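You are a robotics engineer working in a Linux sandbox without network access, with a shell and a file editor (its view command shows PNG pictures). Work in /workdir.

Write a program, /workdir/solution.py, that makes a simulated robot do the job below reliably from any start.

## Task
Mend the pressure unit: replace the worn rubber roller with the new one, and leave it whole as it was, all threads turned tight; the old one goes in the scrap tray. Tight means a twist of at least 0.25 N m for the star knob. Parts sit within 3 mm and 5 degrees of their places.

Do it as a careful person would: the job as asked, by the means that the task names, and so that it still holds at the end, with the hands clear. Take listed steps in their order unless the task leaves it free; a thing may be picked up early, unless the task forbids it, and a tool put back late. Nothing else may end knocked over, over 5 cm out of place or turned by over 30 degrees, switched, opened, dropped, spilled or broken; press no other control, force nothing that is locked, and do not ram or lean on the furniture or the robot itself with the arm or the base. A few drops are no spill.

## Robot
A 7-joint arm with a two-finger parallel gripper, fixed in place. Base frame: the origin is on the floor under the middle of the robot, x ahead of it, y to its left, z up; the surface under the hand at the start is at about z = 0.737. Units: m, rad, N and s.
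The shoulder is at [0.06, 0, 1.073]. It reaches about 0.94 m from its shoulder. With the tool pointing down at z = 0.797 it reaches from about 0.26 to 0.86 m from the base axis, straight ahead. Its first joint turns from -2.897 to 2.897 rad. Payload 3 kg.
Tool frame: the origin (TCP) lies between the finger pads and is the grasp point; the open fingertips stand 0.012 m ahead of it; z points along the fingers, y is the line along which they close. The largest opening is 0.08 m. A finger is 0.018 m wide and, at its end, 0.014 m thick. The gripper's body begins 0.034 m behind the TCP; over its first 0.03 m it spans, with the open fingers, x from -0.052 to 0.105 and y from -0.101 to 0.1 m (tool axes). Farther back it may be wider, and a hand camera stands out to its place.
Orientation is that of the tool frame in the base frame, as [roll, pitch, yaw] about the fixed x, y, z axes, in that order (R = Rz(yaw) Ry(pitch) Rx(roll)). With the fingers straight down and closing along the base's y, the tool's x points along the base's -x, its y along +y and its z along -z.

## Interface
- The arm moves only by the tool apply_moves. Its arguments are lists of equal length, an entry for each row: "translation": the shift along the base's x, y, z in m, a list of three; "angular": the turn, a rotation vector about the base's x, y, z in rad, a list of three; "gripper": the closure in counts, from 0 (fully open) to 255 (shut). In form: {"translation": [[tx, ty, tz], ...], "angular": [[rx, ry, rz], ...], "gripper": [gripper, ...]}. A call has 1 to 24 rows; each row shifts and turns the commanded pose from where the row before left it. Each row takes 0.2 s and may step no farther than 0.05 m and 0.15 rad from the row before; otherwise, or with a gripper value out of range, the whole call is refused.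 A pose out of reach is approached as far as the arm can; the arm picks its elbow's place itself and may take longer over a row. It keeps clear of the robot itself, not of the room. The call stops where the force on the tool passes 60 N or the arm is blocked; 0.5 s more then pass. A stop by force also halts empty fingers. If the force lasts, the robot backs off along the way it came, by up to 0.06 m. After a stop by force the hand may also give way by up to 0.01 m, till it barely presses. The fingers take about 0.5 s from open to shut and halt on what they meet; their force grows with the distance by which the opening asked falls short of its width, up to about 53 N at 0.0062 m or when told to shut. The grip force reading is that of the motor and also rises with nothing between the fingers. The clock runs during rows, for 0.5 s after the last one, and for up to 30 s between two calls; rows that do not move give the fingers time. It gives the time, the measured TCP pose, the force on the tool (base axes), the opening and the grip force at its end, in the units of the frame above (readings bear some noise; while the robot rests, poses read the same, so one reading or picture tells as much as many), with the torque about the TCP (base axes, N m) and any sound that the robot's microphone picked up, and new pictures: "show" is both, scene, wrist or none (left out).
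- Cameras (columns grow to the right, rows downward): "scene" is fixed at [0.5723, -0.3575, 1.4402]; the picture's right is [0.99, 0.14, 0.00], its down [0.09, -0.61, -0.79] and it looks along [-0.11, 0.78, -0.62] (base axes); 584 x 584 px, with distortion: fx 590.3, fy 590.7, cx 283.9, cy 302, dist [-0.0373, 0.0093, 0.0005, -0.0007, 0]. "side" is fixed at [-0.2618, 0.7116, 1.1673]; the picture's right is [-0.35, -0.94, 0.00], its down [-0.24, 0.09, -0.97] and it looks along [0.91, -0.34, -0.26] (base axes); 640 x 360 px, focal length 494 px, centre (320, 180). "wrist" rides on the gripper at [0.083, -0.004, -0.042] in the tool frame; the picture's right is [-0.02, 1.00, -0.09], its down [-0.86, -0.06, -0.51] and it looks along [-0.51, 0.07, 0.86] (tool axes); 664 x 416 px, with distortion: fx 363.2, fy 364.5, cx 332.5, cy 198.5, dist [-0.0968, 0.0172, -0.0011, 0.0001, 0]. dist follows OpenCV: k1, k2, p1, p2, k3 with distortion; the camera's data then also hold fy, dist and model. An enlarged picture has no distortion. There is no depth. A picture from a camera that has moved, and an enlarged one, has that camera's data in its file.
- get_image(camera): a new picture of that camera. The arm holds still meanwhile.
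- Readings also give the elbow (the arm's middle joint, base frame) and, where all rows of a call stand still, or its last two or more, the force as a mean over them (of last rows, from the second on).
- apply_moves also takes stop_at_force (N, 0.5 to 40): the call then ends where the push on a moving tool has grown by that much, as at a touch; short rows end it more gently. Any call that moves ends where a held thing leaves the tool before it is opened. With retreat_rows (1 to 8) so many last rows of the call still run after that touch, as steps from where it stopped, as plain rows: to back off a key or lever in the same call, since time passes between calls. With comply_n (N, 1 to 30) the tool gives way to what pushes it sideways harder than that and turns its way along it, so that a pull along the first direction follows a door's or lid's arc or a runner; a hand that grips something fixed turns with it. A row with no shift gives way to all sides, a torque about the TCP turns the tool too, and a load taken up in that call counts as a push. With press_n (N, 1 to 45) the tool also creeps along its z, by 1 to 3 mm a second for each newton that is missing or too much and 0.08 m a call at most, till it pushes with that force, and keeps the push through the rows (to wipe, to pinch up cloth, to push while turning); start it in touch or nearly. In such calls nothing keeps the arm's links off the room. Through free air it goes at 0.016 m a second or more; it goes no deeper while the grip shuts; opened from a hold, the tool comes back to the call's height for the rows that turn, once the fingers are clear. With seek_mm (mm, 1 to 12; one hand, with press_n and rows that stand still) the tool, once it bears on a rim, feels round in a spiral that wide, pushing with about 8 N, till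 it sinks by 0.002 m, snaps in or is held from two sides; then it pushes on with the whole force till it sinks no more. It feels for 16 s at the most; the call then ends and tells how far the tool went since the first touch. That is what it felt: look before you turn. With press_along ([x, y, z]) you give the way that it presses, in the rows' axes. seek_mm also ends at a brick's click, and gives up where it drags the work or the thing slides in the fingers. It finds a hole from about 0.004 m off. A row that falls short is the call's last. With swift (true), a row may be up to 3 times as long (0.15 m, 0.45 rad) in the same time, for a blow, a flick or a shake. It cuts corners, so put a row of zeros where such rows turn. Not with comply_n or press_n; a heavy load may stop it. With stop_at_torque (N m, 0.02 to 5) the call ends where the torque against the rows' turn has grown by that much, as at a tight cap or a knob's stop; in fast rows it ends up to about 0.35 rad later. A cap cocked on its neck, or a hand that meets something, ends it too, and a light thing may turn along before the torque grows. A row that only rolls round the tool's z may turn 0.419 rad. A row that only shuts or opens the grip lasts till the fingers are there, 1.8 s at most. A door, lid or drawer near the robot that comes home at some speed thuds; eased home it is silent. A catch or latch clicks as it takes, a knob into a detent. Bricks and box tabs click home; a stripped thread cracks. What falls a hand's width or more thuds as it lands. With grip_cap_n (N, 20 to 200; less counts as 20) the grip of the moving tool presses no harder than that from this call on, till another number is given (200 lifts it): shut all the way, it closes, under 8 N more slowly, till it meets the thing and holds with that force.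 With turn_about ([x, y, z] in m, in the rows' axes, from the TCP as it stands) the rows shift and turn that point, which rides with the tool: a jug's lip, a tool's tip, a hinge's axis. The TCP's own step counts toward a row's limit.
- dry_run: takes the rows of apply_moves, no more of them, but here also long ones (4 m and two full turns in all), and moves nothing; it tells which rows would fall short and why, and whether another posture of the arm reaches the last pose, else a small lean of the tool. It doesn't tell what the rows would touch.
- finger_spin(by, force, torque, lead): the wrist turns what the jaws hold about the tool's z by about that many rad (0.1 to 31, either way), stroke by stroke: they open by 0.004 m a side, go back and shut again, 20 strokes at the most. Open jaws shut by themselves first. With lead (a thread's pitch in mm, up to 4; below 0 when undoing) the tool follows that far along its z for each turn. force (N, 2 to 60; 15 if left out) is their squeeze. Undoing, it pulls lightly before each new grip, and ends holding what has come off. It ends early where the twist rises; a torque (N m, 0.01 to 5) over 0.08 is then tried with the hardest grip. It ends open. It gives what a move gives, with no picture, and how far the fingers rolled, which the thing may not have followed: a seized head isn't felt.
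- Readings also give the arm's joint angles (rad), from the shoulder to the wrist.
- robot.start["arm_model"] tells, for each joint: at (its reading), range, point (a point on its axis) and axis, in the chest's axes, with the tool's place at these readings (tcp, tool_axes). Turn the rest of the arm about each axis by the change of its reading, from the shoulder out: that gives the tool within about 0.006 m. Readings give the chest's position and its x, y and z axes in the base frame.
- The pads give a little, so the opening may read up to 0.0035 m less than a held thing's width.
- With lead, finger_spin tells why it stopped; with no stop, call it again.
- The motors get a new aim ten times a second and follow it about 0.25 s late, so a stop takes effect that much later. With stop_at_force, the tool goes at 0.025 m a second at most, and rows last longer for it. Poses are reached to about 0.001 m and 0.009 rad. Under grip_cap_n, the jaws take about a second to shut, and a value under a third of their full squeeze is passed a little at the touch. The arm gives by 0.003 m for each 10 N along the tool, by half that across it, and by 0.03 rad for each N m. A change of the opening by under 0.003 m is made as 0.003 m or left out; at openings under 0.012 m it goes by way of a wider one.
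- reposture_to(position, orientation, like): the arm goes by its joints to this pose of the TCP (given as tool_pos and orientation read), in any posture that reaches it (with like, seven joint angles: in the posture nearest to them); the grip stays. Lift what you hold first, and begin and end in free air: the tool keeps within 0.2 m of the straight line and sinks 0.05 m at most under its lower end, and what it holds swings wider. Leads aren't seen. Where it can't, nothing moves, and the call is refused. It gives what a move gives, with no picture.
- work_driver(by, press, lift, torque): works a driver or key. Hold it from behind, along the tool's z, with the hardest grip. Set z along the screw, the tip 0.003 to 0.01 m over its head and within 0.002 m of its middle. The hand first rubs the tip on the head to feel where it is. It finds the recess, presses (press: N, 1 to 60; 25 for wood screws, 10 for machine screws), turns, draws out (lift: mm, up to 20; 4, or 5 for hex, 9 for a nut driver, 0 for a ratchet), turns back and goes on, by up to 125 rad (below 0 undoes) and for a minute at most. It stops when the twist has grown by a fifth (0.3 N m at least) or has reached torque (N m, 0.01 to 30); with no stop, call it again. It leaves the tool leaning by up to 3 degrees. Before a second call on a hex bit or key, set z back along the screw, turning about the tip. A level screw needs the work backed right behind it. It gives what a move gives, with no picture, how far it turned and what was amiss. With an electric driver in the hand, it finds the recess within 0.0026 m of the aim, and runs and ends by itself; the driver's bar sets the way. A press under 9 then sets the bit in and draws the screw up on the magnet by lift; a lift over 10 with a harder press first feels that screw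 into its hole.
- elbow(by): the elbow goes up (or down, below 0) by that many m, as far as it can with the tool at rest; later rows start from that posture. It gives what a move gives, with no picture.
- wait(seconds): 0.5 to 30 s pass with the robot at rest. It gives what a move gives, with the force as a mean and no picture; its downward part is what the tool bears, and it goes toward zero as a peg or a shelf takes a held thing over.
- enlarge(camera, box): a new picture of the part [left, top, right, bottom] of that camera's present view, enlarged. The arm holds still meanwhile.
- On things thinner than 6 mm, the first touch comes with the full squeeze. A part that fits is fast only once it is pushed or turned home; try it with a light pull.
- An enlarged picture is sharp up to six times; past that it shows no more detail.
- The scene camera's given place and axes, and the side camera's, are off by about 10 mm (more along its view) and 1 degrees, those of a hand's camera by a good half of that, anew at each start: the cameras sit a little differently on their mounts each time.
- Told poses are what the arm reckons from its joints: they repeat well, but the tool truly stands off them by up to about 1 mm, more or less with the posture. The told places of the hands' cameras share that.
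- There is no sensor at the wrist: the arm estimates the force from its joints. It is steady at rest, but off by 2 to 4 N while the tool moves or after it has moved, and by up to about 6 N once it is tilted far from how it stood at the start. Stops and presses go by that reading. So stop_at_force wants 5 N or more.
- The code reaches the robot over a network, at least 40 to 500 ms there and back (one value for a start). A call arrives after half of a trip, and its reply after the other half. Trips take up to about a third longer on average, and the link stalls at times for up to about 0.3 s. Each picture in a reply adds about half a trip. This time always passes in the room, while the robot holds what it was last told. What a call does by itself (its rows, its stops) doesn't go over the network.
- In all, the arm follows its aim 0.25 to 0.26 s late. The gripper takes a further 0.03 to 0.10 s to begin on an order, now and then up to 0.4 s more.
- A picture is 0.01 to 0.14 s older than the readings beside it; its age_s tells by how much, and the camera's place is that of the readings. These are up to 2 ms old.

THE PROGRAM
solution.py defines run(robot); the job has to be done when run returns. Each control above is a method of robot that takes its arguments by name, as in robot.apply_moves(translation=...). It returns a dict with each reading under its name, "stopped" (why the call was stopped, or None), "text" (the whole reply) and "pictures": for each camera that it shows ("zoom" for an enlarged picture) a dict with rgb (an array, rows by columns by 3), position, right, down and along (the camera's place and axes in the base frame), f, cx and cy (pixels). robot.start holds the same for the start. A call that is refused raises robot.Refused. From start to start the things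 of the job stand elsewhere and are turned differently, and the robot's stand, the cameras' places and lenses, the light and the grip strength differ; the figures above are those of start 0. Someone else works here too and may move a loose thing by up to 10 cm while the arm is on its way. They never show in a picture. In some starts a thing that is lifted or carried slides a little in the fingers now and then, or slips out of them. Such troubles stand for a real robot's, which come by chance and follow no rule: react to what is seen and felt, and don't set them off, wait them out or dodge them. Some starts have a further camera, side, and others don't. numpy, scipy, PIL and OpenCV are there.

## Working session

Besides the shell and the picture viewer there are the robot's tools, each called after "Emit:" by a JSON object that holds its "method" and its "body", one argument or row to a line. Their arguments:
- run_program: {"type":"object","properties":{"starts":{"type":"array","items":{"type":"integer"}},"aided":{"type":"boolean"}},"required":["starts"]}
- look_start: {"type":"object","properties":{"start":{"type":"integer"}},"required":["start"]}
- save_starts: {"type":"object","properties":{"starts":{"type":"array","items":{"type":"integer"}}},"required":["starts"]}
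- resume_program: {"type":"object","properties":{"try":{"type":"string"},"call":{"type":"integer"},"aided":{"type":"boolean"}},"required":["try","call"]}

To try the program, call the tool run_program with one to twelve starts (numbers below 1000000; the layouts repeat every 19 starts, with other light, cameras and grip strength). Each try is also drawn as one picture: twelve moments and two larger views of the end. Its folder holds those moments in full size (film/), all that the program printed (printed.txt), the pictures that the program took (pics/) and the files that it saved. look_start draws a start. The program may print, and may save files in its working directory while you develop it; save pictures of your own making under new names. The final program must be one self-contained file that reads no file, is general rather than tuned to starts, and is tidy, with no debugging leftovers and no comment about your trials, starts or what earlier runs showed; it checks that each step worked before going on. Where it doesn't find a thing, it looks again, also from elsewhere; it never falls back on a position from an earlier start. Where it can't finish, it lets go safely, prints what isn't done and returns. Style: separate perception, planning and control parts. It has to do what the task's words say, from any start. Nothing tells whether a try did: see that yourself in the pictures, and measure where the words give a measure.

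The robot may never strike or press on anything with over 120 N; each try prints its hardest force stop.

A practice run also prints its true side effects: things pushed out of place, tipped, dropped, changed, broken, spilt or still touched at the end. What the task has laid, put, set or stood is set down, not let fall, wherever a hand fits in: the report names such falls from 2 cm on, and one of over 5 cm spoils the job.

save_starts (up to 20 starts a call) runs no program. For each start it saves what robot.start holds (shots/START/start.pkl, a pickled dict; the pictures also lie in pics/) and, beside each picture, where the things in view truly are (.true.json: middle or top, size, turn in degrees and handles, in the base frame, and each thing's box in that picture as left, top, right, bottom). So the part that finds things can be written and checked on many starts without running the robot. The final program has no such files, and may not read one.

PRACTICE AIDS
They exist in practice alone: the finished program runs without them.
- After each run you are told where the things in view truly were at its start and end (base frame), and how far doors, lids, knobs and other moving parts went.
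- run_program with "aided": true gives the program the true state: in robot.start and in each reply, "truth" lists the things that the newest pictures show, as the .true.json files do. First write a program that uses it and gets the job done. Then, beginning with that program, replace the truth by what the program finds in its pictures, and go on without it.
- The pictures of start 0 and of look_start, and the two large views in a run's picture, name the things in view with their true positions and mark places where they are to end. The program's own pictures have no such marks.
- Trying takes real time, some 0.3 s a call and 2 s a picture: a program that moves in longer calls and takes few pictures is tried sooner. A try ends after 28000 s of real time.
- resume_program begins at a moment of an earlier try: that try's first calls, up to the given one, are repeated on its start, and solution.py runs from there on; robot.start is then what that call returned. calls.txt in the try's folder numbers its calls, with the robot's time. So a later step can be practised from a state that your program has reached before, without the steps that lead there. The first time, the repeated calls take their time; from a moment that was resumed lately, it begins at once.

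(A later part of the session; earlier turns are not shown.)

Emit:
{"method": "run_program", "body": {
  "starts": [103,107,110,111,112,113,114,115,116,117]
}}

```text
start 103: the program ran to its end; ended at 988 s after 512 calls; force stops 0; side effects: none; picture: runs/030_start103/film.png
truly, at the start (base frame, m): new roller middle [0.414, 0.423, 0.751], turned 93.0 degrees; steel roller middle [0.175, 0.543, 0.776], turned -3.0 degrees; steel roller middle [0.221, 0.541, 0.776], turned -3.0 degrees; bridge plate middle [0.168, 0.544, 0.807], turned -3.0 degrees; finger guard middle [0.168, 0.544, 0.807], turned -3.0 degrees; star knob middle [0.075, 0.548, 0.829], turned 114.0 degrees; star knob middle [0.26, 0.539, 0.829], turned -3.0 degrees; worn rubber roller middle [0.119, 0.546, 0.769], turned -3.0 degrees; scrap top [0.522, 0.494, 0.737], turned -7.0 degrees; roller base middle [0.168, 0.544, 0.78], turned -3.0 degrees
truly, at the end (base frame, m): new roller middle [0.116, 0.549, 0.769], turned 45.0 degrees; steel roller middle [0.172, 0.543, 0.776], turned -6.0 degrees; steel roller middle [0.217, 0.538, 0.776], turned -6.0 degrees; bridge plate middle [0.164, 0.544, 0.807], turned -6.0 degrees; finger guard middle [0.165, 0.544, 0.807], turned -6.0 degrees; star knob middle [0.073, 0.554, 0.829], turned 24.0 degrees; star knob middle [0.257, 0.533, 0.833], turned 31.0 degrees; worn rubber roller middle [0.524, 0.488, 0.755], turned 39.0 degrees; scrap top [0.523, 0.495, 0.737], turned -7.0 degrees; roller base middle [0.165, 0.544, 0.78], turned -6.0 degrees; roller leaflet middle [0.22, 0.755, 0.866], turned -9.0 degrees; scrap tray middle [0.523, 0.495, 0.749], turned -7.0 degrees
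Trying again, as the first star knob didn't go onto the unit.
Trying again, as the arm was stopped on its way.
Trying again, as the arm was stopped on its way.
Trying again, as the arm was stopped on its way.
Trying again, as the arm was stopped on its way.
Trying again, as the arm was stopped on its way.
Giving up, as the arm was stopped on its way. Not done: fit the second star knob; see that the worn roller is still in the scrap tray.
cpu 62 calls 512 pics 64

start 107: the program ran to its end; ended at 147 s after 55 calls; force stops 0; side effects: none; picture: runs/030_start107/film.png
truly, at the start (base frame, m): new roller middle [0.357, 0.59, 0.751], turned 162.0 degrees; steel roller middle [0.16, 0.696, 0.776], turned 6.0 degrees; steel roller middle [0.205, 0.701, 0.776], turned 6.0 degrees; bridge plate middle [0.152, 0.696, 0.808], turned 6.0 degrees; finger guard middle [0.152, 0.696, 0.808], turned 6.0 degrees; star knob middle [0.059, 0.686, 0.831], turned 125.0 degrees; star knob middle [0.245, 0.706, 0.83], turned 6.0 degrees; worn rubber roller middle [0.103, 0.69, 0.769], turned 6.0 degrees; scrap top [0.481, 0.695, 0.737], turned 3.0 degrees
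truly, at the end (base frame, m): new roller middle [0.357, 0.59, 0.751], turned 162.0 degrees; steel roller middle [0.16, 0.696, 0.776], turned 6.0 degrees; steel roller middle [0.205, 0.701, 0.776], turned 6.0 degrees; bridge plate middle [0.152, 0.696, 0.808], turned 6.0 degrees; finger guard middle [0.152, 0.696, 0.808], turned 6.0 degrees; star knob middle [0.059, 0.686, 0.831], turned 125.0 degrees; star knob middle [0.245, 0.706, 0.83], turned 6.0 degrees; worn rubber roller middle [0.103, 0.69, 0.769], turned 6.0 degrees; scrap top [0.481, 0.695, 0.737], turned 3.0 degrees
Trying again, as the arm was stopped on its way.
Trying again, as the arm was stopped on its way.
Trying again, as the arm was stopped on its way.
Trying again, as the arm was stopped on its way.
Trying again, as the arm was stopped on its way.
Giving up, as the arm was stopped on its way. Not done: find the things; take off the first star knob; take off the second star knob; take off the finger guard; take off the bridge plate; take off the collar; put the worn roller in the scrap tray; fit the new roller; fit the collar; fit the bridge plate; fit the finger guard; fit the first star knob; fit the second star knob; see that the worn roller is still in the scrap tray.
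cpu 92 calls 55 pics 0

start 110: the program ran to its end; ended at 720 s after 373 calls; force stops 0; side effects: none; picture: runs/030_start110/film.png
truly, at the start (base frame, m): new roller middle [0.732, 0.25, 0.756], turned -48.0 degrees; steel roller middle [0.557, 0.362, 0.782], turned -36.0 degrees; steel roller middle [0.595, 0.334, 0.782], turned -36.0 degrees; bridge plate middle [0.55, 0.367, 0.815], turned -36.0 degrees; finger guard middle [0.55, 0.367, 0.815], turned -36.0 degrees; star knob middle [0.472, 0.425, 0.838], turned -36.0 degrees; star knob middle [0.629, 0.309, 0.839], turned 102.0 degrees; worn rubber roller middle [0.509, 0.398, 0.775], turned -36.0 degrees; scrap top [0.807, 0.093, 0.742], turned -50.0 degrees
truly, at the end (base frame, m): new roller middle [0.51, 0.398, 0.775], turned -78.0 degrees; steel roller middle [0.558, 0.363, 0.782], turned -36.0 degrees; steel roller middle [0.597, 0.335, 0.782], turned -36.0 degrees; bridge plate middle [0.552, 0.368, 0.815], turned -36.0 degrees; finger guard middle [0.551, 0.368, 0.815], turned -36.0 degrees; star knob middle [0.473, 0.425, 0.843], turned 38.0 degrees; star knob middle [0.649, 0.195, 0.752], turned -143.0 degrees; worn rubber roller middle [0.799, 0.084, 0.761], turned -5.0 degrees; scrap top [0.808, 0.092, 0.742], turned -50.0 degrees; roller base middle [0.552, 0.367, 0.787], turned -36.0 degrees; roller leaflet middle [0.851, 0.487, 0.87], turned -50.0 degrees
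Trying again, as the arm was stopped on its way.
Trying again, as the arm was stopped on its way.
Trying again, as the arm was stopped on its way.
Trying again, as the arm was stopped on its way.
Trying again, as the arm was stopped on its way.
Giving up, as the arm was stopped on its way. Not done: fit the first star knob; fit the second star knob; see that the worn roller is still in the scrap tray.
cpu 57 calls 373 pics 38

start 111: the program ran to its end; ended at 1041 s after 444 calls; force stops 0; side effects: none; picture: runs/030_start111/film.png
truly, at the start (base frame, m): new roller middle [0.399, 0.7, 0.769], turned -122.0 degrees; steel roller middle [0.197, 0.619, 0.795], turned -5.0 degrees; steel roller middle [0.244, 0.614, 0.795], turned -5.0 degrees; bridge plate middle [0.189, 0.62, 0.828], turned -5.0 degrees; finger guard middle [0.189, 0.62, 0.828], turned -5.0 degrees; star knob middle [0.092, 0.629, 0.851], turned -5.0 degrees; star knob middle [0.286, 0.61, 0.852], turned -139.0 degrees; worn rubber roller middle [0.137, 0.625, 0.788], turned -5.0 degrees; scrap top [0.519, 0.599, 0.754], turned 11.0 degrees; scrap tray middle [0.519, 0.599, 0.765], turned 11.0 degrees
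truly, at the end (base frame, m): new roller middle [0.137, 0.626, 0.788], turned 178.0 degrees; steel roller middle [0.196, 0.619, 0.795], turned -6.0 degrees; steel roller middle [0.244, 0.615, 0.795], turned -6.0 degrees; bridge plate middle [0.188, 0.621, 0.828], turned -6.0 degrees; finger guard middle [0.189, 0.621, 0.828], turned -6.0 degrees; star knob middle [0.091, 0.63, 0.851], turned -141.0 degrees; star knob middle [0.285, 0.61, 0.851], turned 102.0 degrees; worn rubber roller middle [0.518, 0.602, 0.773], turned 38.0 degrees; scrap top [0.519, 0.599, 0.754], turned 11.0 degrees; scrap tray middle [0.519, 0.599, 0.765], turned 11.0 degrees; roller base middle [0.188, 0.62, 0.8], turned -6.0 degrees
The unit is mended.
cpu 79 calls 444 pics 70

start 112: the program ran to its end; ended at 216 s after 77 calls; force stops 0; side effects: none; picture: runs/030_start112/film.png
truly, at the start (base frame, m): new roller middle [0.318, 0.647, 0.764], turned 25.0 degrees; steel roller middle [0.087, 0.679, 0.79], turned 6.0 degrees; steel roller middle [0.133, 0.684, 0.79], turned 6.0 degrees; bridge plate middle [0.08, 0.678, 0.821], turned 6.0 degrees; finger guard middle [0.08, 0.678, 0.821], turned 6.0 degrees; star knob middle [-0.014, 0.668, 0.846], turned 69.0 degrees; star knob middle [0.174, 0.688, 0.844], turned 6.0 degrees; worn rubber roller middle [0.03, 0.672, 0.783], turned 6.0 degrees; scrap top [0.443, 0.699, 0.75], turned -11.0 degrees; roller base middle [0.08, 0.678, 0.794], turned 6.0 degrees
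truly, at the end (base frame, m): new roller middle [0.318, 0.647, 0.764], turned 25.0 degrees; steel roller middle [0.087, 0.679, 0.79], turned 6.0 degrees; steel roller middle [0.133, 0.684, 0.79], turned 6.0 degrees; bridge plate middle [0.08, 0.678, 0.821], turned 6.0 degrees; finger guard middle [0.08, 0.678, 0.821], turned 6.0 degrees; star knob middle [-0.014, 0.668, 0.846], turned 69.0 degrees; star knob middle [0.174, 0.688, 0.844], turned 6.0 degrees; worn rubber roller middle [0.03, 0.672, 0.783], turned 6.0 degrees; scrap top [0.443, 0.699, 0.75], turned -11.0 degrees; roller base middle [0.08, 0.678, 0.794], turned 6.0 degrees; roller leaflet middle [0.072, 1.026, 0.879], turned 8.0 degrees
Trying again, as the arm was stopped on its way.
Trying again, as the arm was stopped on its way.
Trying again, as the arm was stopped on its way.
Trying again, as the arm was stopped on its way.
Trying again, as the arm was stopped on its way.
Giving up, as the arm was stopped on its way. Not done: find the things; take off the first star knob; take off the second star knob; take off the finger guard; take off the bridge plate; take off the collar; put the worn roller in the scrap tray; fit the new roller; fit the collar; fit the bridge plate; fit the finger guard; fit the first star knob; fit the second star knob; see that the worn roller is still in the scrap tray.
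cpu 125 calls 77 pics 14

start 113: the program ran to its end; ended at 942 s after 445 calls; force stops 0; side effects: none; picture: runs/030_start113/film.png
truly, at the start (base frame, m): new roller middle [0.343, 0.453, 0.755], turned -148.0 degrees; steel roller middle [0.171, 0.524, 0.78], turned 8.0 degrees; steel roller middle [0.216, 0.53, 0.78], turned 8.0 degrees; bridge plate middle [0.164, 0.523, 0.81], turned 8.0 degrees; finger guard middle [0.164, 0.523, 0.81], turned 8.0 degrees; star knob middle [0.073, 0.511, 0.834], turned 71.0 degrees; star knob middle [0.254, 0.535, 0.834], turned 103.0 degrees; worn rubber roller middle [0.116, 0.517, 0.773], turned 8.0 degrees; scrap top [0.518, 0.498, 0.742], turned 7.0 degrees
truly, at the end (base frame, m): new roller middle [0.114, 0.519, 0.773], turned 166.0 degrees; steel roller middle [0.17, 0.526, 0.78], turned 7.0 degrees; steel roller middle [0.214, 0.531, 0.78], turned 7.0 degrees; bridge plate middle [0.163, 0.525, 0.81], turned 7.0 degrees; finger guard middle [0.163, 0.526, 0.81], turned 7.0 degrees; star knob middle [0.072, 0.514, 0.832], turned 104.0 degrees; star knob middle [0.253, 0.536, 0.837], turned -146.0 degrees; worn rubber roller middle [0.519, 0.5, 0.76], turned 37.0 degrees; scrap top [0.518, 0.499, 0.742], turned 7.0 degrees; roller base middle [0.162, 0.525, 0.784], turned 7.0 degrees; scrap tray middle [0.518, 0.499, 0.754], turned 7.0 degrees; roller leaflet middle [0.29, 0.907, 0.87], turned -2.0 degrees
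The second star knob isn't seen where it was; looking for it.
Trying again, as the arm was stopped on its way.
Trying again, as the arm was stopped on its way.
Trying again, as the arm was stopped on its way.
Trying again, as the arm was stopped on its way.
Trying again, as the arm was stopped on its way.
Giving up, as the arm was stopped on its way. Not done: fit the second star knob; see that the worn roller is still in the scrap tray.
cpu 60 calls 445 pics 50

start 114: the program ran to its end; ended at 1090 s after 450 calls; force stops 0; side effects: none; picture: runs/030_start114/film.png
truly, at the start (base frame, m): new roller middle [0.662, 0.282, 0.755], turned 33.0 degrees; steel roller middle [0.515, 0.443, 0.779], turned -49.0 degrees; steel roller middle [0.544, 0.409, 0.779], turned -49.0 degrees; bridge plate middle [0.51, 0.449, 0.81], turned -49.0 degrees; finger guard middle [0.51, 0.449, 0.81], turned -49.0 degrees; star knob middle [0.45, 0.518, 0.832], turned 87.0 degrees; star knob middle [0.569, 0.38, 0.833], turned -106.0 degrees; worn rubber roller middle [0.478, 0.486, 0.773], turned -49.0 degrees; scrap top [0.758, 0.214, 0.741], turned -55.0 degrees
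truly, at the end (base frame, m): new roller middle [0.479, 0.485, 0.773], turned 32.0 degrees; steel roller middle [0.515, 0.443, 0.779], turned -49.0 degrees; steel roller middle [0.544, 0.409, 0.779], turned -49.0 degrees; bridge plate middle [0.511, 0.448, 0.81], turned -50.0 degrees; finger guard middle [0.51, 0.448, 0.81], turned -49.0 degrees; star knob middle [0.451, 0.518, 0.832], turned 40.0 degrees; star knob middle [0.57, 0.379, 0.832], turned -69.0 degrees; worn rubber roller middle [0.751, 0.208, 0.759], turned 6.0 degrees; scrap top [0.758, 0.214, 0.741], turned -55.0 degrees; scrap tray middle [0.758, 0.214, 0.751], turned -55.0 degrees; roller base middle [0.511, 0.448, 0.784], turned -49.0 degrees; roller leaflet middle [0.732, 0.641, 0.87], turned -48.0 degrees
Trying again, as the collar slipped out of the fingers.
The first star knob isn't seen where it was; looking for it.
The second star knob isn't seen where it was; looking for it.
The unit is mended.
cpu 61 calls 450 pics 60

start 115: the program ran to its end; ended at 1196 s after 461 calls; force stops 0; side effects: none; picture: runs/030_start115/film.png
truly, at the start (base frame, m): new roller middle [0.297, 0.629, 0.755], turned -35.0 degrees; brass collar middle [0.057, 0.604, 0.798], turned 2.0 degrees; steel roller middle [0.114, 0.606, 0.78], turned 2.0 degrees; steel roller middle [0.16, 0.607, 0.78], turned 2.0 degrees; bridge plate middle [0.106, 0.606, 0.812], turned 2.0 degrees; finger guard middle [0.106, 0.606, 0.812], turned 2.0 degrees; star knob middle [0.013, 0.602, 0.834], turned 2.0 degrees; star knob middle [0.2, 0.609, 0.836], turned 90.0 degrees; worn rubber roller middle [0.057, 0.604, 0.773], turned 2.0 degrees; scrap top [0.45, 0.608, 0.741], turned 11.0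 degrees; scrap tray middle [0.45, 0.608, 0.751], turned 11.0 degrees
truly, at the end (base frame, m): new roller middle [0.045, 0.61, 0.773], turned -73.0 degrees; brass collar middle [0.046, 0.61, 0.798], turned -6.0 degrees; steel roller middle [0.103, 0.604, 0.78], turned -6.0 degrees; steel roller middle [0.149, 0.599, 0.78], turned -6.0 degrees; bridge plate middle [0.095, 0.605, 0.812], turned -6.0 degrees; finger guard middle [0.096, 0.605, 0.812], turned -7.0 degrees; star knob middle [0.002, 0.615, 0.834], turned 145.0 degrees; star knob middle [0.188, 0.594, 0.834], turned 179.0 degrees; worn rubber roller middle [0.446, 0.621, 0.759], turned 55.0 degrees; scrap top [0.45, 0.609, 0.741], turned 11.0 degrees; scrap tray middle [0.45, 0.609, 0.751], turned 11.0 degrees; roller base middle [0.095, 0.605, 0.785], turned -6.0 degrees
The unit is mended.
cpu 64 calls 461 pics 55

start 116: the program ran to its end; ended at 1242 s after 484 calls; force stops 0; side effects: none; picture: runs/030_start116/film.png
truly, at the start (base frame, m): new roller middle [0.481, 0.605, 0.752], turned -62.0 degrees; steel roller middle [0.289, 0.681, 0.776], turned 11.0 degrees; steel roller middle [0.334, 0.69, 0.776], turned 11.0 degrees; bridge plate middle [0.282, 0.68, 0.808], turned 11.0 degrees; finger guard middle [0.282, 0.68, 0.808], turned 11.0 degrees; star knob middle [0.19, 0.663, 0.83], turned 11.0 degrees; star knob middle [0.373, 0.697, 0.832], turned -136.0 degrees; worn rubber roller middle [0.233, 0.671, 0.77], turned 11.0 degrees; scrap top [0.633, 0.616, 0.737], turned -3.0 degrees
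truly, at the end (base frame, m): new roller middle [0.233, 0.669, 0.77], turned -95.0 degrees; steel roller middle [0.289, 0.68, 0.776], turned 11.0 degrees; steel roller middle [0.334, 0.689, 0.776], turned 11.0 degrees; finger guard middle [0.282, 0.678, 0.808], turned 11.0 degrees; star knob middle [0.19, 0.662, 0.83], turned 110.0 degrees; star knob middle [0.373, 0.696, 0.83], turned -7.0 degrees; worn rubber roller middle [0.611, 0.621, 0.755], turned 116.0 degrees; scrap top [0.634, 0.617, 0.737], turned -3.0 degrees; scrap tray middle [0.634, 0.617, 0.748], turned -3.0 degrees; roller base middle [0.282, 0.679, 0.781], turned 11.0 degrees
Trying again, as the collar slipped out of the fingers.
The second star knob isn't seen where it was; looking for it.
The unit is mended.
cpu 64 calls 484 pics 69

start 117: the program ran to its end; ended at 1240 s after 448 calls; force stops 0; side effects: none; picture: runs/030_start117/film.png
truly, at the start (base frame, m): new roller middle [0.459, 0.579, 0.749], turned 67.0 degrees; steel roller middle [0.279, 0.629, 0.775], turned -22.0 degrees; steel roller middle [0.323, 0.611, 0.775], turned -22.0 degrees; bridge plate middle [0.271, 0.632, 0.808], turned -22.0 degrees; finger guard middle [0.271, 0.632, 0.808], turned -22.0 degrees; star knob middle [0.181, 0.668, 0.831], turned -22.0 degrees; star knob middle [0.361, 0.596, 0.834], turned 42.0 degrees; worn rubber roller middle [0.223, 0.651, 0.768], turned -22.0 degrees; scrap top [0.618, 0.597, 0.735], turned -7.0 degrees
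truly, at the end (base frame, m): new roller middle [0.225, 0.653, 0.768], turned -38.0 degrees; steel roller middle [0.28, 0.631, 0.775], turned -22.0 degrees; steel roller middle [0.325, 0.613, 0.775], turned -22.0 degrees; bridge plate middle [0.273, 0.634, 0.808], turned -22.0 degrees; finger guard middle [0.273, 0.634, 0.808], turned -22.0 degrees; star knob middle [0.183, 0.67, 0.831], turned -147.0 degrees; star knob middle [0.363, 0.597, 0.831], turned 86.0 degrees; worn rubber roller middle [0.62, 0.589, 0.753], turned 40.0 degrees; scrap top [0.618, 0.597, 0.735], turned -7.0 degrees; scrap tray middle [0.618, 0.597, 0.746], turned -7.0 degrees; roller base middle [0.273, 0.634, 0.78], turned -22.0 degrees; roller leaflet middle [0.439, 0.949, 0.863], turned -7.0 degrees
The second star knob isn't seen where it was; looking for it.
The unit is mended.
cpu 66 calls 448 pics 63
```

```bash
cd /workdir; ls runs | tail -15; cat src/g_arm.py
```

```text
024_start100
025_start100
026_start100
027_start107
029_start100
030_start103
030_start107
030_start110
030_start111
030_start112
030_start113
030_start114
030_start115
030_start116
030_start117
# ====================================================================== control

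class Arm:
    """Moves the arm and keeps its latest readings; `aim` is the pose that it was last sent to."""

    def __init__(self, robot):
        self.robot = robot
        self.note(robot.start)
        self.aim, self.opening = self.pose, WIDE_OPEN

    def note(self, reply):
        self.reply = reply
        self.pose = Pose(np.array(reply["tool_pos"]), Rotation.from_euler("xyz", reply["orientation"]).as_matrix())
        self.width, self.torque, self.elbow = reply["gripper_width"], reply["wrist_torque"][2], np.array(reply["elbow"])
        self.fell_short = any(key.startswith("out of reach") for key in reply)

    def move(self, *poses, stride=0.04, swing=0.145, rest=0, **options):
        """Go through these poses, then stand for `rest` rows; tells whether the arm was stopped or fell well short."""
        rows = []
        for before, after in zip((self.aim, *poses), poses):
            shift, turn = after.p - before.p, spin_of(after.R @ before.R.T)
            count = int(np.ceil(max(norm(shift) / stride, norm(turn) / swing) - 1e-6))
            rows += [np.r_[shift, turn] / max(count, 1)] * count
            self.aim = after
        rows = np.array(rows + [np.zeros(6)] * (rest if rows else max(rest, 1)))
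        for batch in np.array_split(rows, -(-len(rows) // 24)):
            closure = int(np.clip(round(255 * (1 - self.opening / WIDE_OPEN)), 0, 255))
            self.note(self.robot.apply_moves(translation=batch[:, :3].tolist(), angular=batch[:, 3:].tolist(),
                                             gripper=[closure] * len(batch), **options))
            if self.reply["stopped"] or self.fell_short:
                break
        miss = self.aim.inverse() @ self.pose
        astray = norm(miss.p) > 0.008 or norm(spin_of(miss.R)) > 0.08
        if self.reply["stopped"] or self.fell_short or "press_n" in options or astray:
            self.aim = self.pose
        return bool(self.reply["stopped"]) or (self.fell_short and astray)

    def settle(self, goal, tolerance=0.3 * MM, lever=0.03):
        """Creep up to the goal till points within `lever` of the tool are that close to their places."""
        if norm(goal.p - self.aim.p) > 1.5 * MM or norm(spin_of(goal.R @ self.aim.R.T)) > 0.015:
            self.move(goal)
        for _ in range(6):
            shift, turn = goal.p - self.pose.p, spin_of(goal.R @ self.pose.R.T)
            if max(norm(shift * [1, 1, 0.4]), lever * norm(turn * [0.4, 0.4, 1])) < tolerance:
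                break
            self.move(self.aim.shifted(0.6 * shift).turned(0.6 * turn))
        self.aim = self.pose

    def rise(self, by, **options):
        return self.move(self.aim.shifted(by * Z), **options)

    def turn(self, angle, rise=0.0, swing=0.4, about=None, **options):
        """Roll about the vertical, counter-clockwise from above, rising as it goes."""
        count = int(np.ceil(abs(angle) / swing))
        axis = -self.aim.R[:, 2] if swing > 0.15 else Z
        steps = [self.aim.turned(t * angle * axis, about).shifted(t * rise * Z) for t in np.arange(1, count + 1) / count]
        return self.move(*steps, swing=swing, **options)

    def wiggle(self, angle, radius=0.7 * MM, **options):
        """Stir the tool round a tiny circle, rocking it about the vertical."""
        phases = np.arange(1, 13) * np.pi / 3
        steps = [self.aim.shifted(radius * level(phase)).turned(angle * np.sin(phase / 2) * Z) for phase in phases]
        return self.move(*steps, self.aim, **options)

    def grip(self, opening, *poses):
        """Set the fingers' opening, going through these poses meanwhile."""
        self.opening = opening
        self.move(*poses, rest=2)

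    def run_down(self, angle, pitch, torque):
        """Spin the gripped thing clockwise down its thread and open; tells whether the twist rose to `torque`."""
        self.note(self.robot.finger_spin(by=angle, lead=float(pitch / MM), torque=torque))
        self.aim, self.opening = self.pose, self.width
        return bool(self.reply["stopped"])

    def raise_elbow(self):
        self.note(self.robot.elbow(by=0.3))
        self.aim = self.pose

    def picture(self):
        self.move(rest=1, show="wrist")
        return self.reply["pictures"]["wrist"]
```

```bash
cd /workdir; cat src/h_job.py
```

```text
# ====================================================================== the job

STROKE = 4.2                        # one turn of the wrist, well inside its range
PITCH = 1.25 * MM                   # a knob's rise for each turn
LEAD = PITCH / (2 * np.pi)          # the same for each radian
BRACE = 6 * MM                      # the arm's give under the push that steadies the unit on the table
SNUG = 0.18                         # a twist, in N m, that shows a knob is seated but can't yet turn the unit
TIGHT = 0.45                        # the twist aimed at; the margin over 0.25 covers the reading's error
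HOME = 2.5 * MM                     # a part that is nearer than this to its seat is on it
PECKS = [np.zeros(3)] + [radius * MM * level(first + k * np.pi / 3)
                         for radius, first in ((1.4, 0), (2.6, np.pi / 6)) for k in (0, 2, 4, 1, 3, 5)]


class Job:
    def __init__(self, robot):
        self.robot, self.arm, self.world, self.reach = robot, Arm(robot), World(), Reach(robot.start)
        self.view = View(robot.start["pictures"]["wrist"])
        self.mount, self.table_tone = ORIGIN, None
        self.hand = Hand(self.arm.pose.inverse() @ self.view.pose)
        self.plan = Planner(self.world, self.hand, self.reach)

    # ---- getting about and looking

    @property
    def jaws(self):
        return self.arm.width if self.hand.load else max(self.arm.width, self.arm.opening)

    def travel(self, goal):
        """Go through free air to the goal, with the elbow up so that the arm keeps its reach."""
        arm = self.arm
        for attempt in range(3):
            if attempt or self.reach.sideways(arm.elbow, arm.pose) > 0.12:
                arm.raise_elbow()
            stopped = arm.move(*self.plan.route(arm.aim, goal, self.jaws), stride=0.03 if self.hand.load else 0.045)
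            self.check_hold()
            if not stopped:
                return
            if not arm.fell_short:
                break
        raise Trouble("the arm was stopped on its way")

    def look(self, viewpoint=None):
        if viewpoint:
            self.travel(viewpoint)
        picture = self.arm.picture()
        self.view = View(picture, self.mount, self.hand.bodies(self.arm.pose, self.arm.width)[1:2], self.table_tone)
        self.check_hold()
        if self.hand.holds:
            self.check_load()
            self.view.cover.append(self.held)
        return self.view

    def unit_guesses(self):
        """Where to look for the unit: where the fixed cameras see it, then all round the robot."""
        bearings = self.reach.bearing(self.arm.pose.p) + np.array(sorted(np.arange(-1.5, 1.6, 0.1), key=abs))
        ring = np.array([at_height(self.reach.shoulder + 0.62 * level(bearing), self.world.table) for bearing in bearings])
        for camera in ("scene", "side"):
            if camera in self.robot.start["pictures"]:
                view = View(self.robot.start["pictures"][camera])
                ahead = ring[np.argmin(np.linalg.norm(view.project(ring) - view.centre, axis=1))]
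                unit = self.world.spot_unit(view, ahead, 0.6)
                if unit:
                    yield unit.pose.p
        yield from ring[np.round((bearings - bearings[0]) / 0.1) % 5 == 0]

    def recalibrate(self, views, mount, unit):
        self.mount, self.world.things[UNIT] = calibrate(views, mount, unit)
        self.hand.camera = self.arm.pose.inverse() @ self.view.told @ self.mount
        self.world.table = self.world.unit.foot

    def survey(self):
        """Find the unit, calibrate the wrist camera on it and map what stands around it."""
        world = self.world
        self.mount = ORIGIN
        for guess in self.unit_guesses():
            unit = world.spot_unit(self.look(self.plan.viewpoint(guess + 0.05 * Z, 0.42)), guess, 0.25)
            if unit:
                break
        else:
            raise Trouble("the unit is nowhere to be seen")
        world.things[UNIT], self.table_tone = unit, self.view.middle_tone
        views, sightings = [self.view], [unit]
        for twist, pitch in ((0.9, -0.2), (0, 0.15), (0, -0.4), (-1.1, -0.3), (-2.1, -0.1), (-2.9, -0.2)):
            view = self.look(self.plan.viewpoint(unit.middle, 0.25, twist, pitch))
            found = search(view, unit, 0.04, 0, ways=ANY_WAY)
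            if found and found[0][0] > world.SURE:
                views, sightings = views + [view], sightings + [found[0][1]]
        if len(views) < 5:
            raise Trouble("the unit could not be measured")
        self.recalibrate(views, *calibrate_roughly(views, sightings, unit))
        world.read_build(views)
        for along in (-0.22, 0.22):
            views.append(self.look(self.plan.viewpoint(world.unit.pose.outward([along, -0.08, 0]), 0.44)))
        self.recalibrate(views, self.mount, world.unit)
        overviews = [views[0], *views[-2:]]
        world.seek_leaflet(overviews, self.reach.bearing(world.unit.pose.p))
        for view in overviews:
            world.note_bare(view)
        for name in (NEW, TRAY):
            if not any(world.seek(name, view, world.unit.pose.p, 0.5) for view in reversed(overviews)):
                self.find(name)

    def find(self, name):
        """Look for a thing that isn't where it was: first from here, then from above, then farther afield."""
        world = self.world
        last = at_height(world.things.get(name, world.unit).middle, world.table)
        fallen = name in world.lost
        if not fallen and world.seek(name, self.view, last, 0.13):
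            return
        afield = [last + 0.22 * level(world.unit.pose.yaw + side * np.pi / 3) for side in (0, 5, 4, 3, 2, 1)]
        for target, twists in [(last, (0, -1.5, -2.9, 1.1))] + [(place, (0, -1.5, -2.9)) for place in afield]:
            views = []
            for twist in twists:
                views.append(self.look(self.plan.viewpoint(target + 0.03 * Z, 0.3, twist)))
                if ((not fallen and world.seek(name, self.view, target, 0.3))
                        or (name in PARTS and len(views) > 1 and world.seek_fallen(name, views, target, 0.17))):
                    world.lost.discard(name)
                    return
        raise Trouble(f"the {name} is nowhere to be seen")

    def sight(self, name, working_pose, seat=None):
        """Look closely at a thing, or one seat of the unit, from near where the hand is to work on it."""
        if name in self.world.lost:
            self.find(name)
        for _ in range(3):
            before = self.world.things[name]
            target = self.world.seated(seat) if seat else before
            view = self.look(self.plan.close_viewpoint(working_pose(), self.jaws, target, self.world.besides(name), self.view))
            followed = self.world.follow(name, view)
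            if not followed:
                print(f"The {name} isn't seen where it was; looking for it.")
                self.find(name)
            if norm(self.world.things[name].middle - before.middle) < (0.015 if followed else 0.003):
                return
        raise Trouble(f"the {name} could not be seen clearly")

    # ---- taking and leaving parts

    @property
    def held(self):
        return self.hand.load.at(self.arm.pose @ self.hand.load.pose)

    def shut_on(self, name):
        self.arm.grip(0)
        if not -4 * MM < self.arm.width - PARTS[name].width * self.world.mm < 2.5 * MM:
            raise Trouble(f"the fingers missed the {name}")

    def let_go(self):
        """Open the fingers, lift them off the part and feel that they are empty; gives the part as it was left."""
        arm, name, place, body = self.arm, self.hand.holds, self.arm.pose, self.held
        for rock in (0, 0.06, -0.06, 0.12, -0.12):
            arm.grip(self.plan.opening(name))
            if rock:
                print(f"The {name} clings to a finger; setting it back and rocking it free.")
                arm.move(place.turned(rock * place.R[:, 1]), stride=5 * MM, stop_at_force=10)
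            arm.rise(0.045, stride=0.02)
            arm.grip(0)
            if arm.width < 5 * MM:
                arm.opening, self.hand.holds, self.hand.load = self.plan.opening(name), None, None
                return body
        raise Trouble(f"the {name} clings to a finger")

    def check_hold(self):
        name = self.hand.holds
        if name and self.arm.width < 0.4 * PARTS[name].width * self.world.mm:
            self.world.lose(name, self.held)
            self.hand.holds = self.hand.load = None
            raise Trouble(f"the {name} slipped out of the fingers")

    def check_load(self):
        """See in the latest picture whether the held part has slid in the fingers."""
        before = self.held
        seen = see_load(self.view, self.hand.holds, before, self.arm.pose)
        if seen:
            slid = norm((seen.middle - before.middle) @ self.arm.pose.R * [1, 0, 1])
            pivoted = norm(seen.pose.R[:, 2] - before.pose.R[:, 2]) * before.size / 2
            if max(slid, pivoted) > 1.5 * MM:
                self.hand.take(self.hand.holds, seen, self.arm.pose)

    def height_over(self, z):
        """How high the held part is over this level. If it seems high, look whether it has only slid."""
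        self.check_hold()
        if self.held.foot - z > HOME:
            self.look()
        return self.held.foot - z

    def close_on(self, name, grasp, body):
        arm, across = self.arm, grasp.R[:, 1]
        arm.opening = self.plan.opening(name)
        self.travel(grasp.shifted((max(body.top - grasp.p[2], 0) + FINGERTIP + 6 * MM) * normalised(Z - across[2] * across)))
        if arm.move(grasp, stride=5 * MM, stop_at_force=10) and norm(arm.pose.p - grasp.p) > 2.5 * MM:
            raise Trouble(f"the fingers met something at the {name}")
        arm.settle(grasp, 0.5 * MM, 0.1 if PARTS[name].long else 0.03)
        self.shut_on(name)

    def pick(self, name):
        """Take a part from the table or off the unit, unless it is in the hand already."""
        world = self.world
        if self.hand.holds == name:
            return
        if name in world.fitted and name in KNOBS:
            body = self.unscrew(name)
        else:
            self.sight(UNIT if name in world.fitted else name, lambda: self.plan.grasp(name, world.body(name)))
            body = world.body(name)
            self.close_on(name, self.plan.grasp(name, body), body)
        self.hand.take(name, body, self.arm.pose)
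        world.remove(name)
        if body.gap(world.unit, 0.01) < 0.01:
            self.draw_off(name)

    def draw_off(self, name):
        """Ease the held part up till it is clear of the pins."""
        world = self.world
        on_pin = norm((self.held.middle - world.seated(name).middle)[:2]) < self.held.size / 4
        clear = world.table + PARTS[name].entry * world.mm + 4 * MM if on_pin else self.held.foot + 0.02
        for force in (10, 12, 16, 20):
            self.arm.rise(max(clear + 3 * MM - self.held.foot, MM), stride=5 * MM, stop_at_force=force)
            self.check_hold()
            if self.held.foot > clear:
                return
            self.arm.wiggle(0.004 if PARTS[name].long else 0.15)
        world.lose(name, self.let_go())
        if on_pin and name in KNOBS:
            world.add(name)
        raise Trouble(f"the {name} sticks on the unit")

    def put_down(self, *places):
        """Lower the held part till it is felt to stand at one of these places, and only then let go."""
        arm, name, floor = self.arm, self.hand.holds, places[0].p[2]
        self.look(self.plan.raised_clear(self.plan.holding(*places), self.jaws))
        for force in (7, 10):
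            arm.rise(floor - self.held.foot - 7 * MM, stride=4 * MM, stop_at_force=force)
            height = self.height_over(floor)
            if height < HOME:
                break
        if abs(height) > 6 * MM:
            raise Blocked(f"the {name} found no footing")
        body = self.let_go()
        self.world.things[name] = body.at(Pose(at_height(body.pose.p, floor), spin(body.pose.yaw * Z)))
        if body.tilt > 0.5:
            self.world.lose(name, body)

    def drag_clear(self, name):
        """Slide a part that the open hand can't get at into the open, under the shut fingertips."""
        arm, body = self.arm, self.world.things[name]
        press, slide = self.plan.drag(name)
        arm.grip(0)
        self.travel(press.lifted_to(body.top + FINGERTIP + 6 * MM))
        arm.move(press.shifted(-BRACE * Z), stride=3 * MM, stop_at_force=8)
        arm.rise(-BRACE / 2)
        arm.move(arm.aim.shifted(slide), stride=5 * MM, stop_at_force=25)
        self.world.things[name] = body.at(body.pose.shifted(at_height(arm.pose.p - press.p, 0)))
        arm.rise(0.04, stride=0.02)

    # ---- pins and threads

    def lower_onto_pin(self, name, home):
        """Ease the held part down onto its pin; where it lands on the tip, try a little aside. Tells whether it went on."""
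        arm, part, mm = self.arm, PARTS[name], self.world.mm
        over = home.shifted(((part.entry - part.seat) * mm + 7 * MM) * Z)
        self.travel(over.shifted(5 * MM * Z))
        arm.settle(over, lever=0.1 if part.long else 0.03)
        for aside in PECKS:
            if aside.any():
                arm.rise(3 * MM)
                arm.move(over.shifted(aside).lifted_to(arm.aim.p[2]))
            arm.rise(home.p[2] - arm.pose.p[2] - 5 * MM, stride=3 * MM, stop_at_force=10)
            if self.height_over(self.world.table + part.entry * mm - 2 * HOME) < HOME:
                return True
        return False

    def slide_home(self, name):
        """Slide the held part down its pins, stirring it wherever it catches; tells whether it got home."""
        arm, world = self.arm, self.world
        self.sight(UNIT, lambda: self.plan.holding(world.seated(name).pose))
        if not self.lower_onto_pin(name, self.plan.holding(world.seated(name).pose)):
            return False
        seat = world.seated(name).foot
        for radius in (0.7 * MM, 0.7 * MM, 1.5 * MM, 2.2 * MM):
            if self.height_over(seat) < HOME:
                break
            arm.wiggle(0.006 if PARTS[name].long else 0.15, radius, press_n=8)
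            self.check_hold()
            arm.rise(seat - self.held.foot - 5 * MM, stride=3 * MM, stop_at_force=10)
        return self.height_over(seat) < HOME

    def wound_up(self, point, angle):
        """The tool over a knob, with the wrist wound up for a counter-clockwise stroke through this angle."""
        return tool_pose(point, self.reach.yaw_for(point, self.reach.middle_twist + angle / 2))

    def stroke_left(self):
        return STROKE / 2 + self.reach.twist(self.arm.aim) - self.reach.middle_twist

    def sight_seat(self, name):
        self.sight(UNIT, lambda: self.plan.above(self.world.seated(name)), seat=name)

    def measure(self, name):
        """How high above its seat a part is seen on its pin. If it isn't there, it counts as lost."""
        world = self.world
        self.sight_seat(name)
        height = world.height_on_pin(name, self.view)
        for twist in (-0.8, -2.5):
            if height is None and world.follow(UNIT, self.look(self.plan.viewpoint(world.seated(name).middle, 0.2, twist))):
                height = world.height_on_pin(name, self.view)
        if height is None:
            world.lose(name, world.seated(name))
            raise Trouble(f"the {name} isn't seen on the unit")
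        return height

    def grip_knob(self, name, stroke):
        """Look at a knob on its stud and close the fingers on it; gives its height above its seat."""
        height = self.measure(name)
        seated = self.world.seated(name)
        knob = seated.at(seated.pose.shifted(height * Z))
        self.close_on(name, self.wound_up(knob.pose.p + self.plan.grip_height(name) * Z, stroke), knob)
        return height

    def regrip(self, name, point):
        arm, start = self.arm, self.wound_up(point, STROKE)
        arm.grip(self.plan.opening(name), tool_pose(at_height(point, arm.pose.p[2]), arm.aim.yaw))
        arm.turn(self.reach.twist(arm.aim) - self.reach.twist(start))
        arm.settle(start, 0.7 * MM)
        self.shut_on(name)

    def pulls_off(self):
        """Pull lightly at the gripped knob; tells whether it came along."""
        arm, before = self.arm, self.arm.pose.p[2]
        arm.move(arm.aim.lifted_to(before + 5 * MM), stride=MM, stop_at_force=6)
        if arm.pose.p[2] > before + 2 * MM:
            return True
        arm.move(arm.aim.lifted_to(before - MM))
        return False

    def unscrew(self, name):
        """Turn a knob till a light pull lifts it; gives it as it then is, in the fingers.

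        While it turns stiffly, the unit is pushed onto the table.
        """
        arm, world = self.arm, self.world
        height = self.grip_knob(name, STROKE)
        seated, grip, stiff = world.seated(name), arm.pose.p - height * Z, True
        for _ in range(20):
            if stiff:
                arm.rise(-BRACE)
                arm.turn(0.6, swing=0.1)
                arm.rise(BRACE)
            stiff = arm.turn(self.stroke_left(), self.stroke_left() * LEAD, stop_at_torque=0.35)
            height, before = min(height + (STROKE - self.stroke_left()) * LEAD, THREAD * world.mm), arm.pose.p
            if not stiff and height > THREAD * world.mm - 3.5 * MM and self.pulls_off():
                return seated.at(seated.pose.shifted(at_height(arm.pose.p - grip, height + arm.pose.p[2] - before[2])))
            self.regrip(name, grip + height * Z)
        raise Trouble(f"the {name} doesn't come off")

    def start_thread(self, name):
        """Set the held knob on its stud and turn it a little under a light push; tells whether it went on."""
        self.sight_seat(name)
        stud = self.wound_up(self.world.seated(name).pose.p, -STROKE)
        if not self.lower_onto_pin(name, stud.shifted(-stud.R @ self.hand.load.pose.p)):
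            return False
        self.arm.turn(-STROKE / 3, swing=0.14, about=self.held.pose.p, press_n=7, stop_at_torque=0.5)
        return True

    def tighten(self, name):
        """Run a knob down its thread, two turns between looks, and nip it up on its seat."""
        arm = self.arm
        for _ in range(8):
            self.grip_knob(name, 0)
            tight = arm.run_down(4 * np.pi, PITCH * self.world.unit.scale, SNUG) and self.nip_up(name)
            arm.grip(self.plan.opening(name), arm.aim.lifted_to(arm.pose.p[2]))
            arm.rise(0.04, stride=0.02)
            if tight:
                return
        raise Trouble(f"the {name} doesn't come tight")

    def nip_up(self, name):
        """Turn a seated knob on in small steps, pushing the unit onto the table; tells whether it came tight.

        It is tight once the twist reads high, the fingers begin to slip, or the whole unit begins to turn along.
        """
        arm, world, twists = self.arm, self.world, []
        self.shut_on(name)
        arm.rise(-BRACE)
        world.follow(UNIT, self.look())
        width, yaw = arm.width, world.unit.pose.yaw
        arm.turn(-0.14, swing=0.05)
        for _ in range(16):
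            arm.turn(-0.04, swing=0.05)
            twists.append(abs(arm.torque))
            steady = world.follow(UNIT, self.look()) and wrap(yaw - world.unit.pose.yaw) < 0.045
            if sum(twists[-3:]) / 3 > TIGHT or arm.width > width + MM or not steady:
                return True
        return False

    # ---- the steps

    def set_aside(self, name):
        self.pick(name)
        self.put_down(self.plan.parking(self.held))

    def scrap(self, name):
        world = self.world
        if name in world.lost:
            self.find(name)
        if not world.in_tray(name):
            self.pick(name)
            self.sight(TRAY, lambda: self.plan.holding(*self.plan.scrap_places()))
            self.put_down(*self.plan.scrap_places())
        self.sight(name, lambda: self.plan.above(world.things[name]))
        if not world.follow(TRAY, self.view):
            self.find(TRAY)
        if not world.in_tray(name):
            raise Trouble(f"the {name} isn't in the {TRAY}")

    def refit(self, name):
        world = self.world
        if name not in world.fitted:
            self.pick(name)
            for _ in range(4):
                if np.pi - self.hand.load.tilt > (0.05 if name in KNOBS else 0.1):
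                    self.set_aside(name)
                    self.pick(name)
            if not (self.start_thread(name) if name in KNOBS else self.slide_home(name)):
                self.draw_off(name)
                self.set_aside(name)
                raise Trouble(f"the {name} didn't go onto the unit")
            self.let_go()
            world.add(name)
        if name in KNOBS:
            self.tighten(name)
        if self.measure(name) > HOME:
            if name not in KNOBS:
                world.lose(name, world.seated(name))
            raise Trouble(f"the {name} isn't down on its seat")

    def back_off(self):
        """Lift the hand clear, letting go of anything that it isn't meant to hold."""
        arm = self.arm
        if not self.hand.holds and arm.width > 0.01:
            arm.grip(max(arm.opening, min(arm.width + PLAY, WIDE_OPEN) if arm.opening == 0 else 0))
        arm.move(self.plan.raised_clear(arm.pose, self.jaws), stride=5 * MM, stop_at_force=20)
        if not self.hand.holds:
            arm.grip(WIDE_OPEN)
        self.check_hold()

    def make_room(self):
        """See again where the loose things are, and free any part that is hemmed in."""
        world = self.world
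        loose = sorted(set(world.things) - {LEAFLET} - world.lost)
        for name in loose:
            if not world.follow(name, self.look(self.plan.viewpoint(world.things[name].middle, 0.3))):
                self.find(name)
        for name in loose:
            if name in PARTS and not (self.hand.holds or world.in_tray(name) or self.plan.can_grasp(name, world.things[name])):
                self.sight(name, lambda: self.plan.drag(name)[0])
                self.drag_clear(name)

    def persist(self, step, *arguments):
        trouble = None
        for _ in range(6):
            try:
                if trouble:
                    print(f"Trying again, as {trouble}.")
                    self.back_off()
                if isinstance(trouble, Blocked):
                    self.make_room()
                return step(*arguments)
            except (Trouble, self.robot.Refused) as latest:
                trouble = latest
        raise Trouble(trouble)

    def withdraw(self):
        """Set down whatever is still held and lift the open hand clear of everything."""
        arm = self.arm
        if self.hand.holds:
            with suppress(Trouble):
                self.put_down(self.plan.parking(self.held))
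        if self.hand.holds:
            arm.rise(self.world.table - self.held.foot - 5 * MM, stride=5 * MM, stop_at_force=8)
            self.let_go()
        self.back_off()
        arm.move(self.plan.raised_clear(arm.pose, WIDE_OPEN, margin=0.12))


def run(robot):
    job = Job(robot)
    steps = [("find the things", job.survey)]
    steps += [(f"take off the {name}", job.set_aside, name) for name in (*KNOBS, GUARD, BRIDGE, COLLAR)]
    steps += [(f"put the {WORN} in the {TRAY}", job.scrap, WORN)]
    steps += [(f"fit the {name}", job.refit, name) for name in (NEW, COLLAR, BRIDGE, GUARD, *KNOBS)]
    steps += [(f"see that the {WORN} is still in the {TRAY}", job.scrap, WORN)]
    try:
        while steps:
            job.persist(*steps[0][1:])
            steps.pop(0)
        print("The unit is mended.")
    except Trouble as trouble:
        print(f"Giving up, as {trouble}. Not done: {'; '.join(step[0] for step in steps)}.")
    job.withdraw()
```

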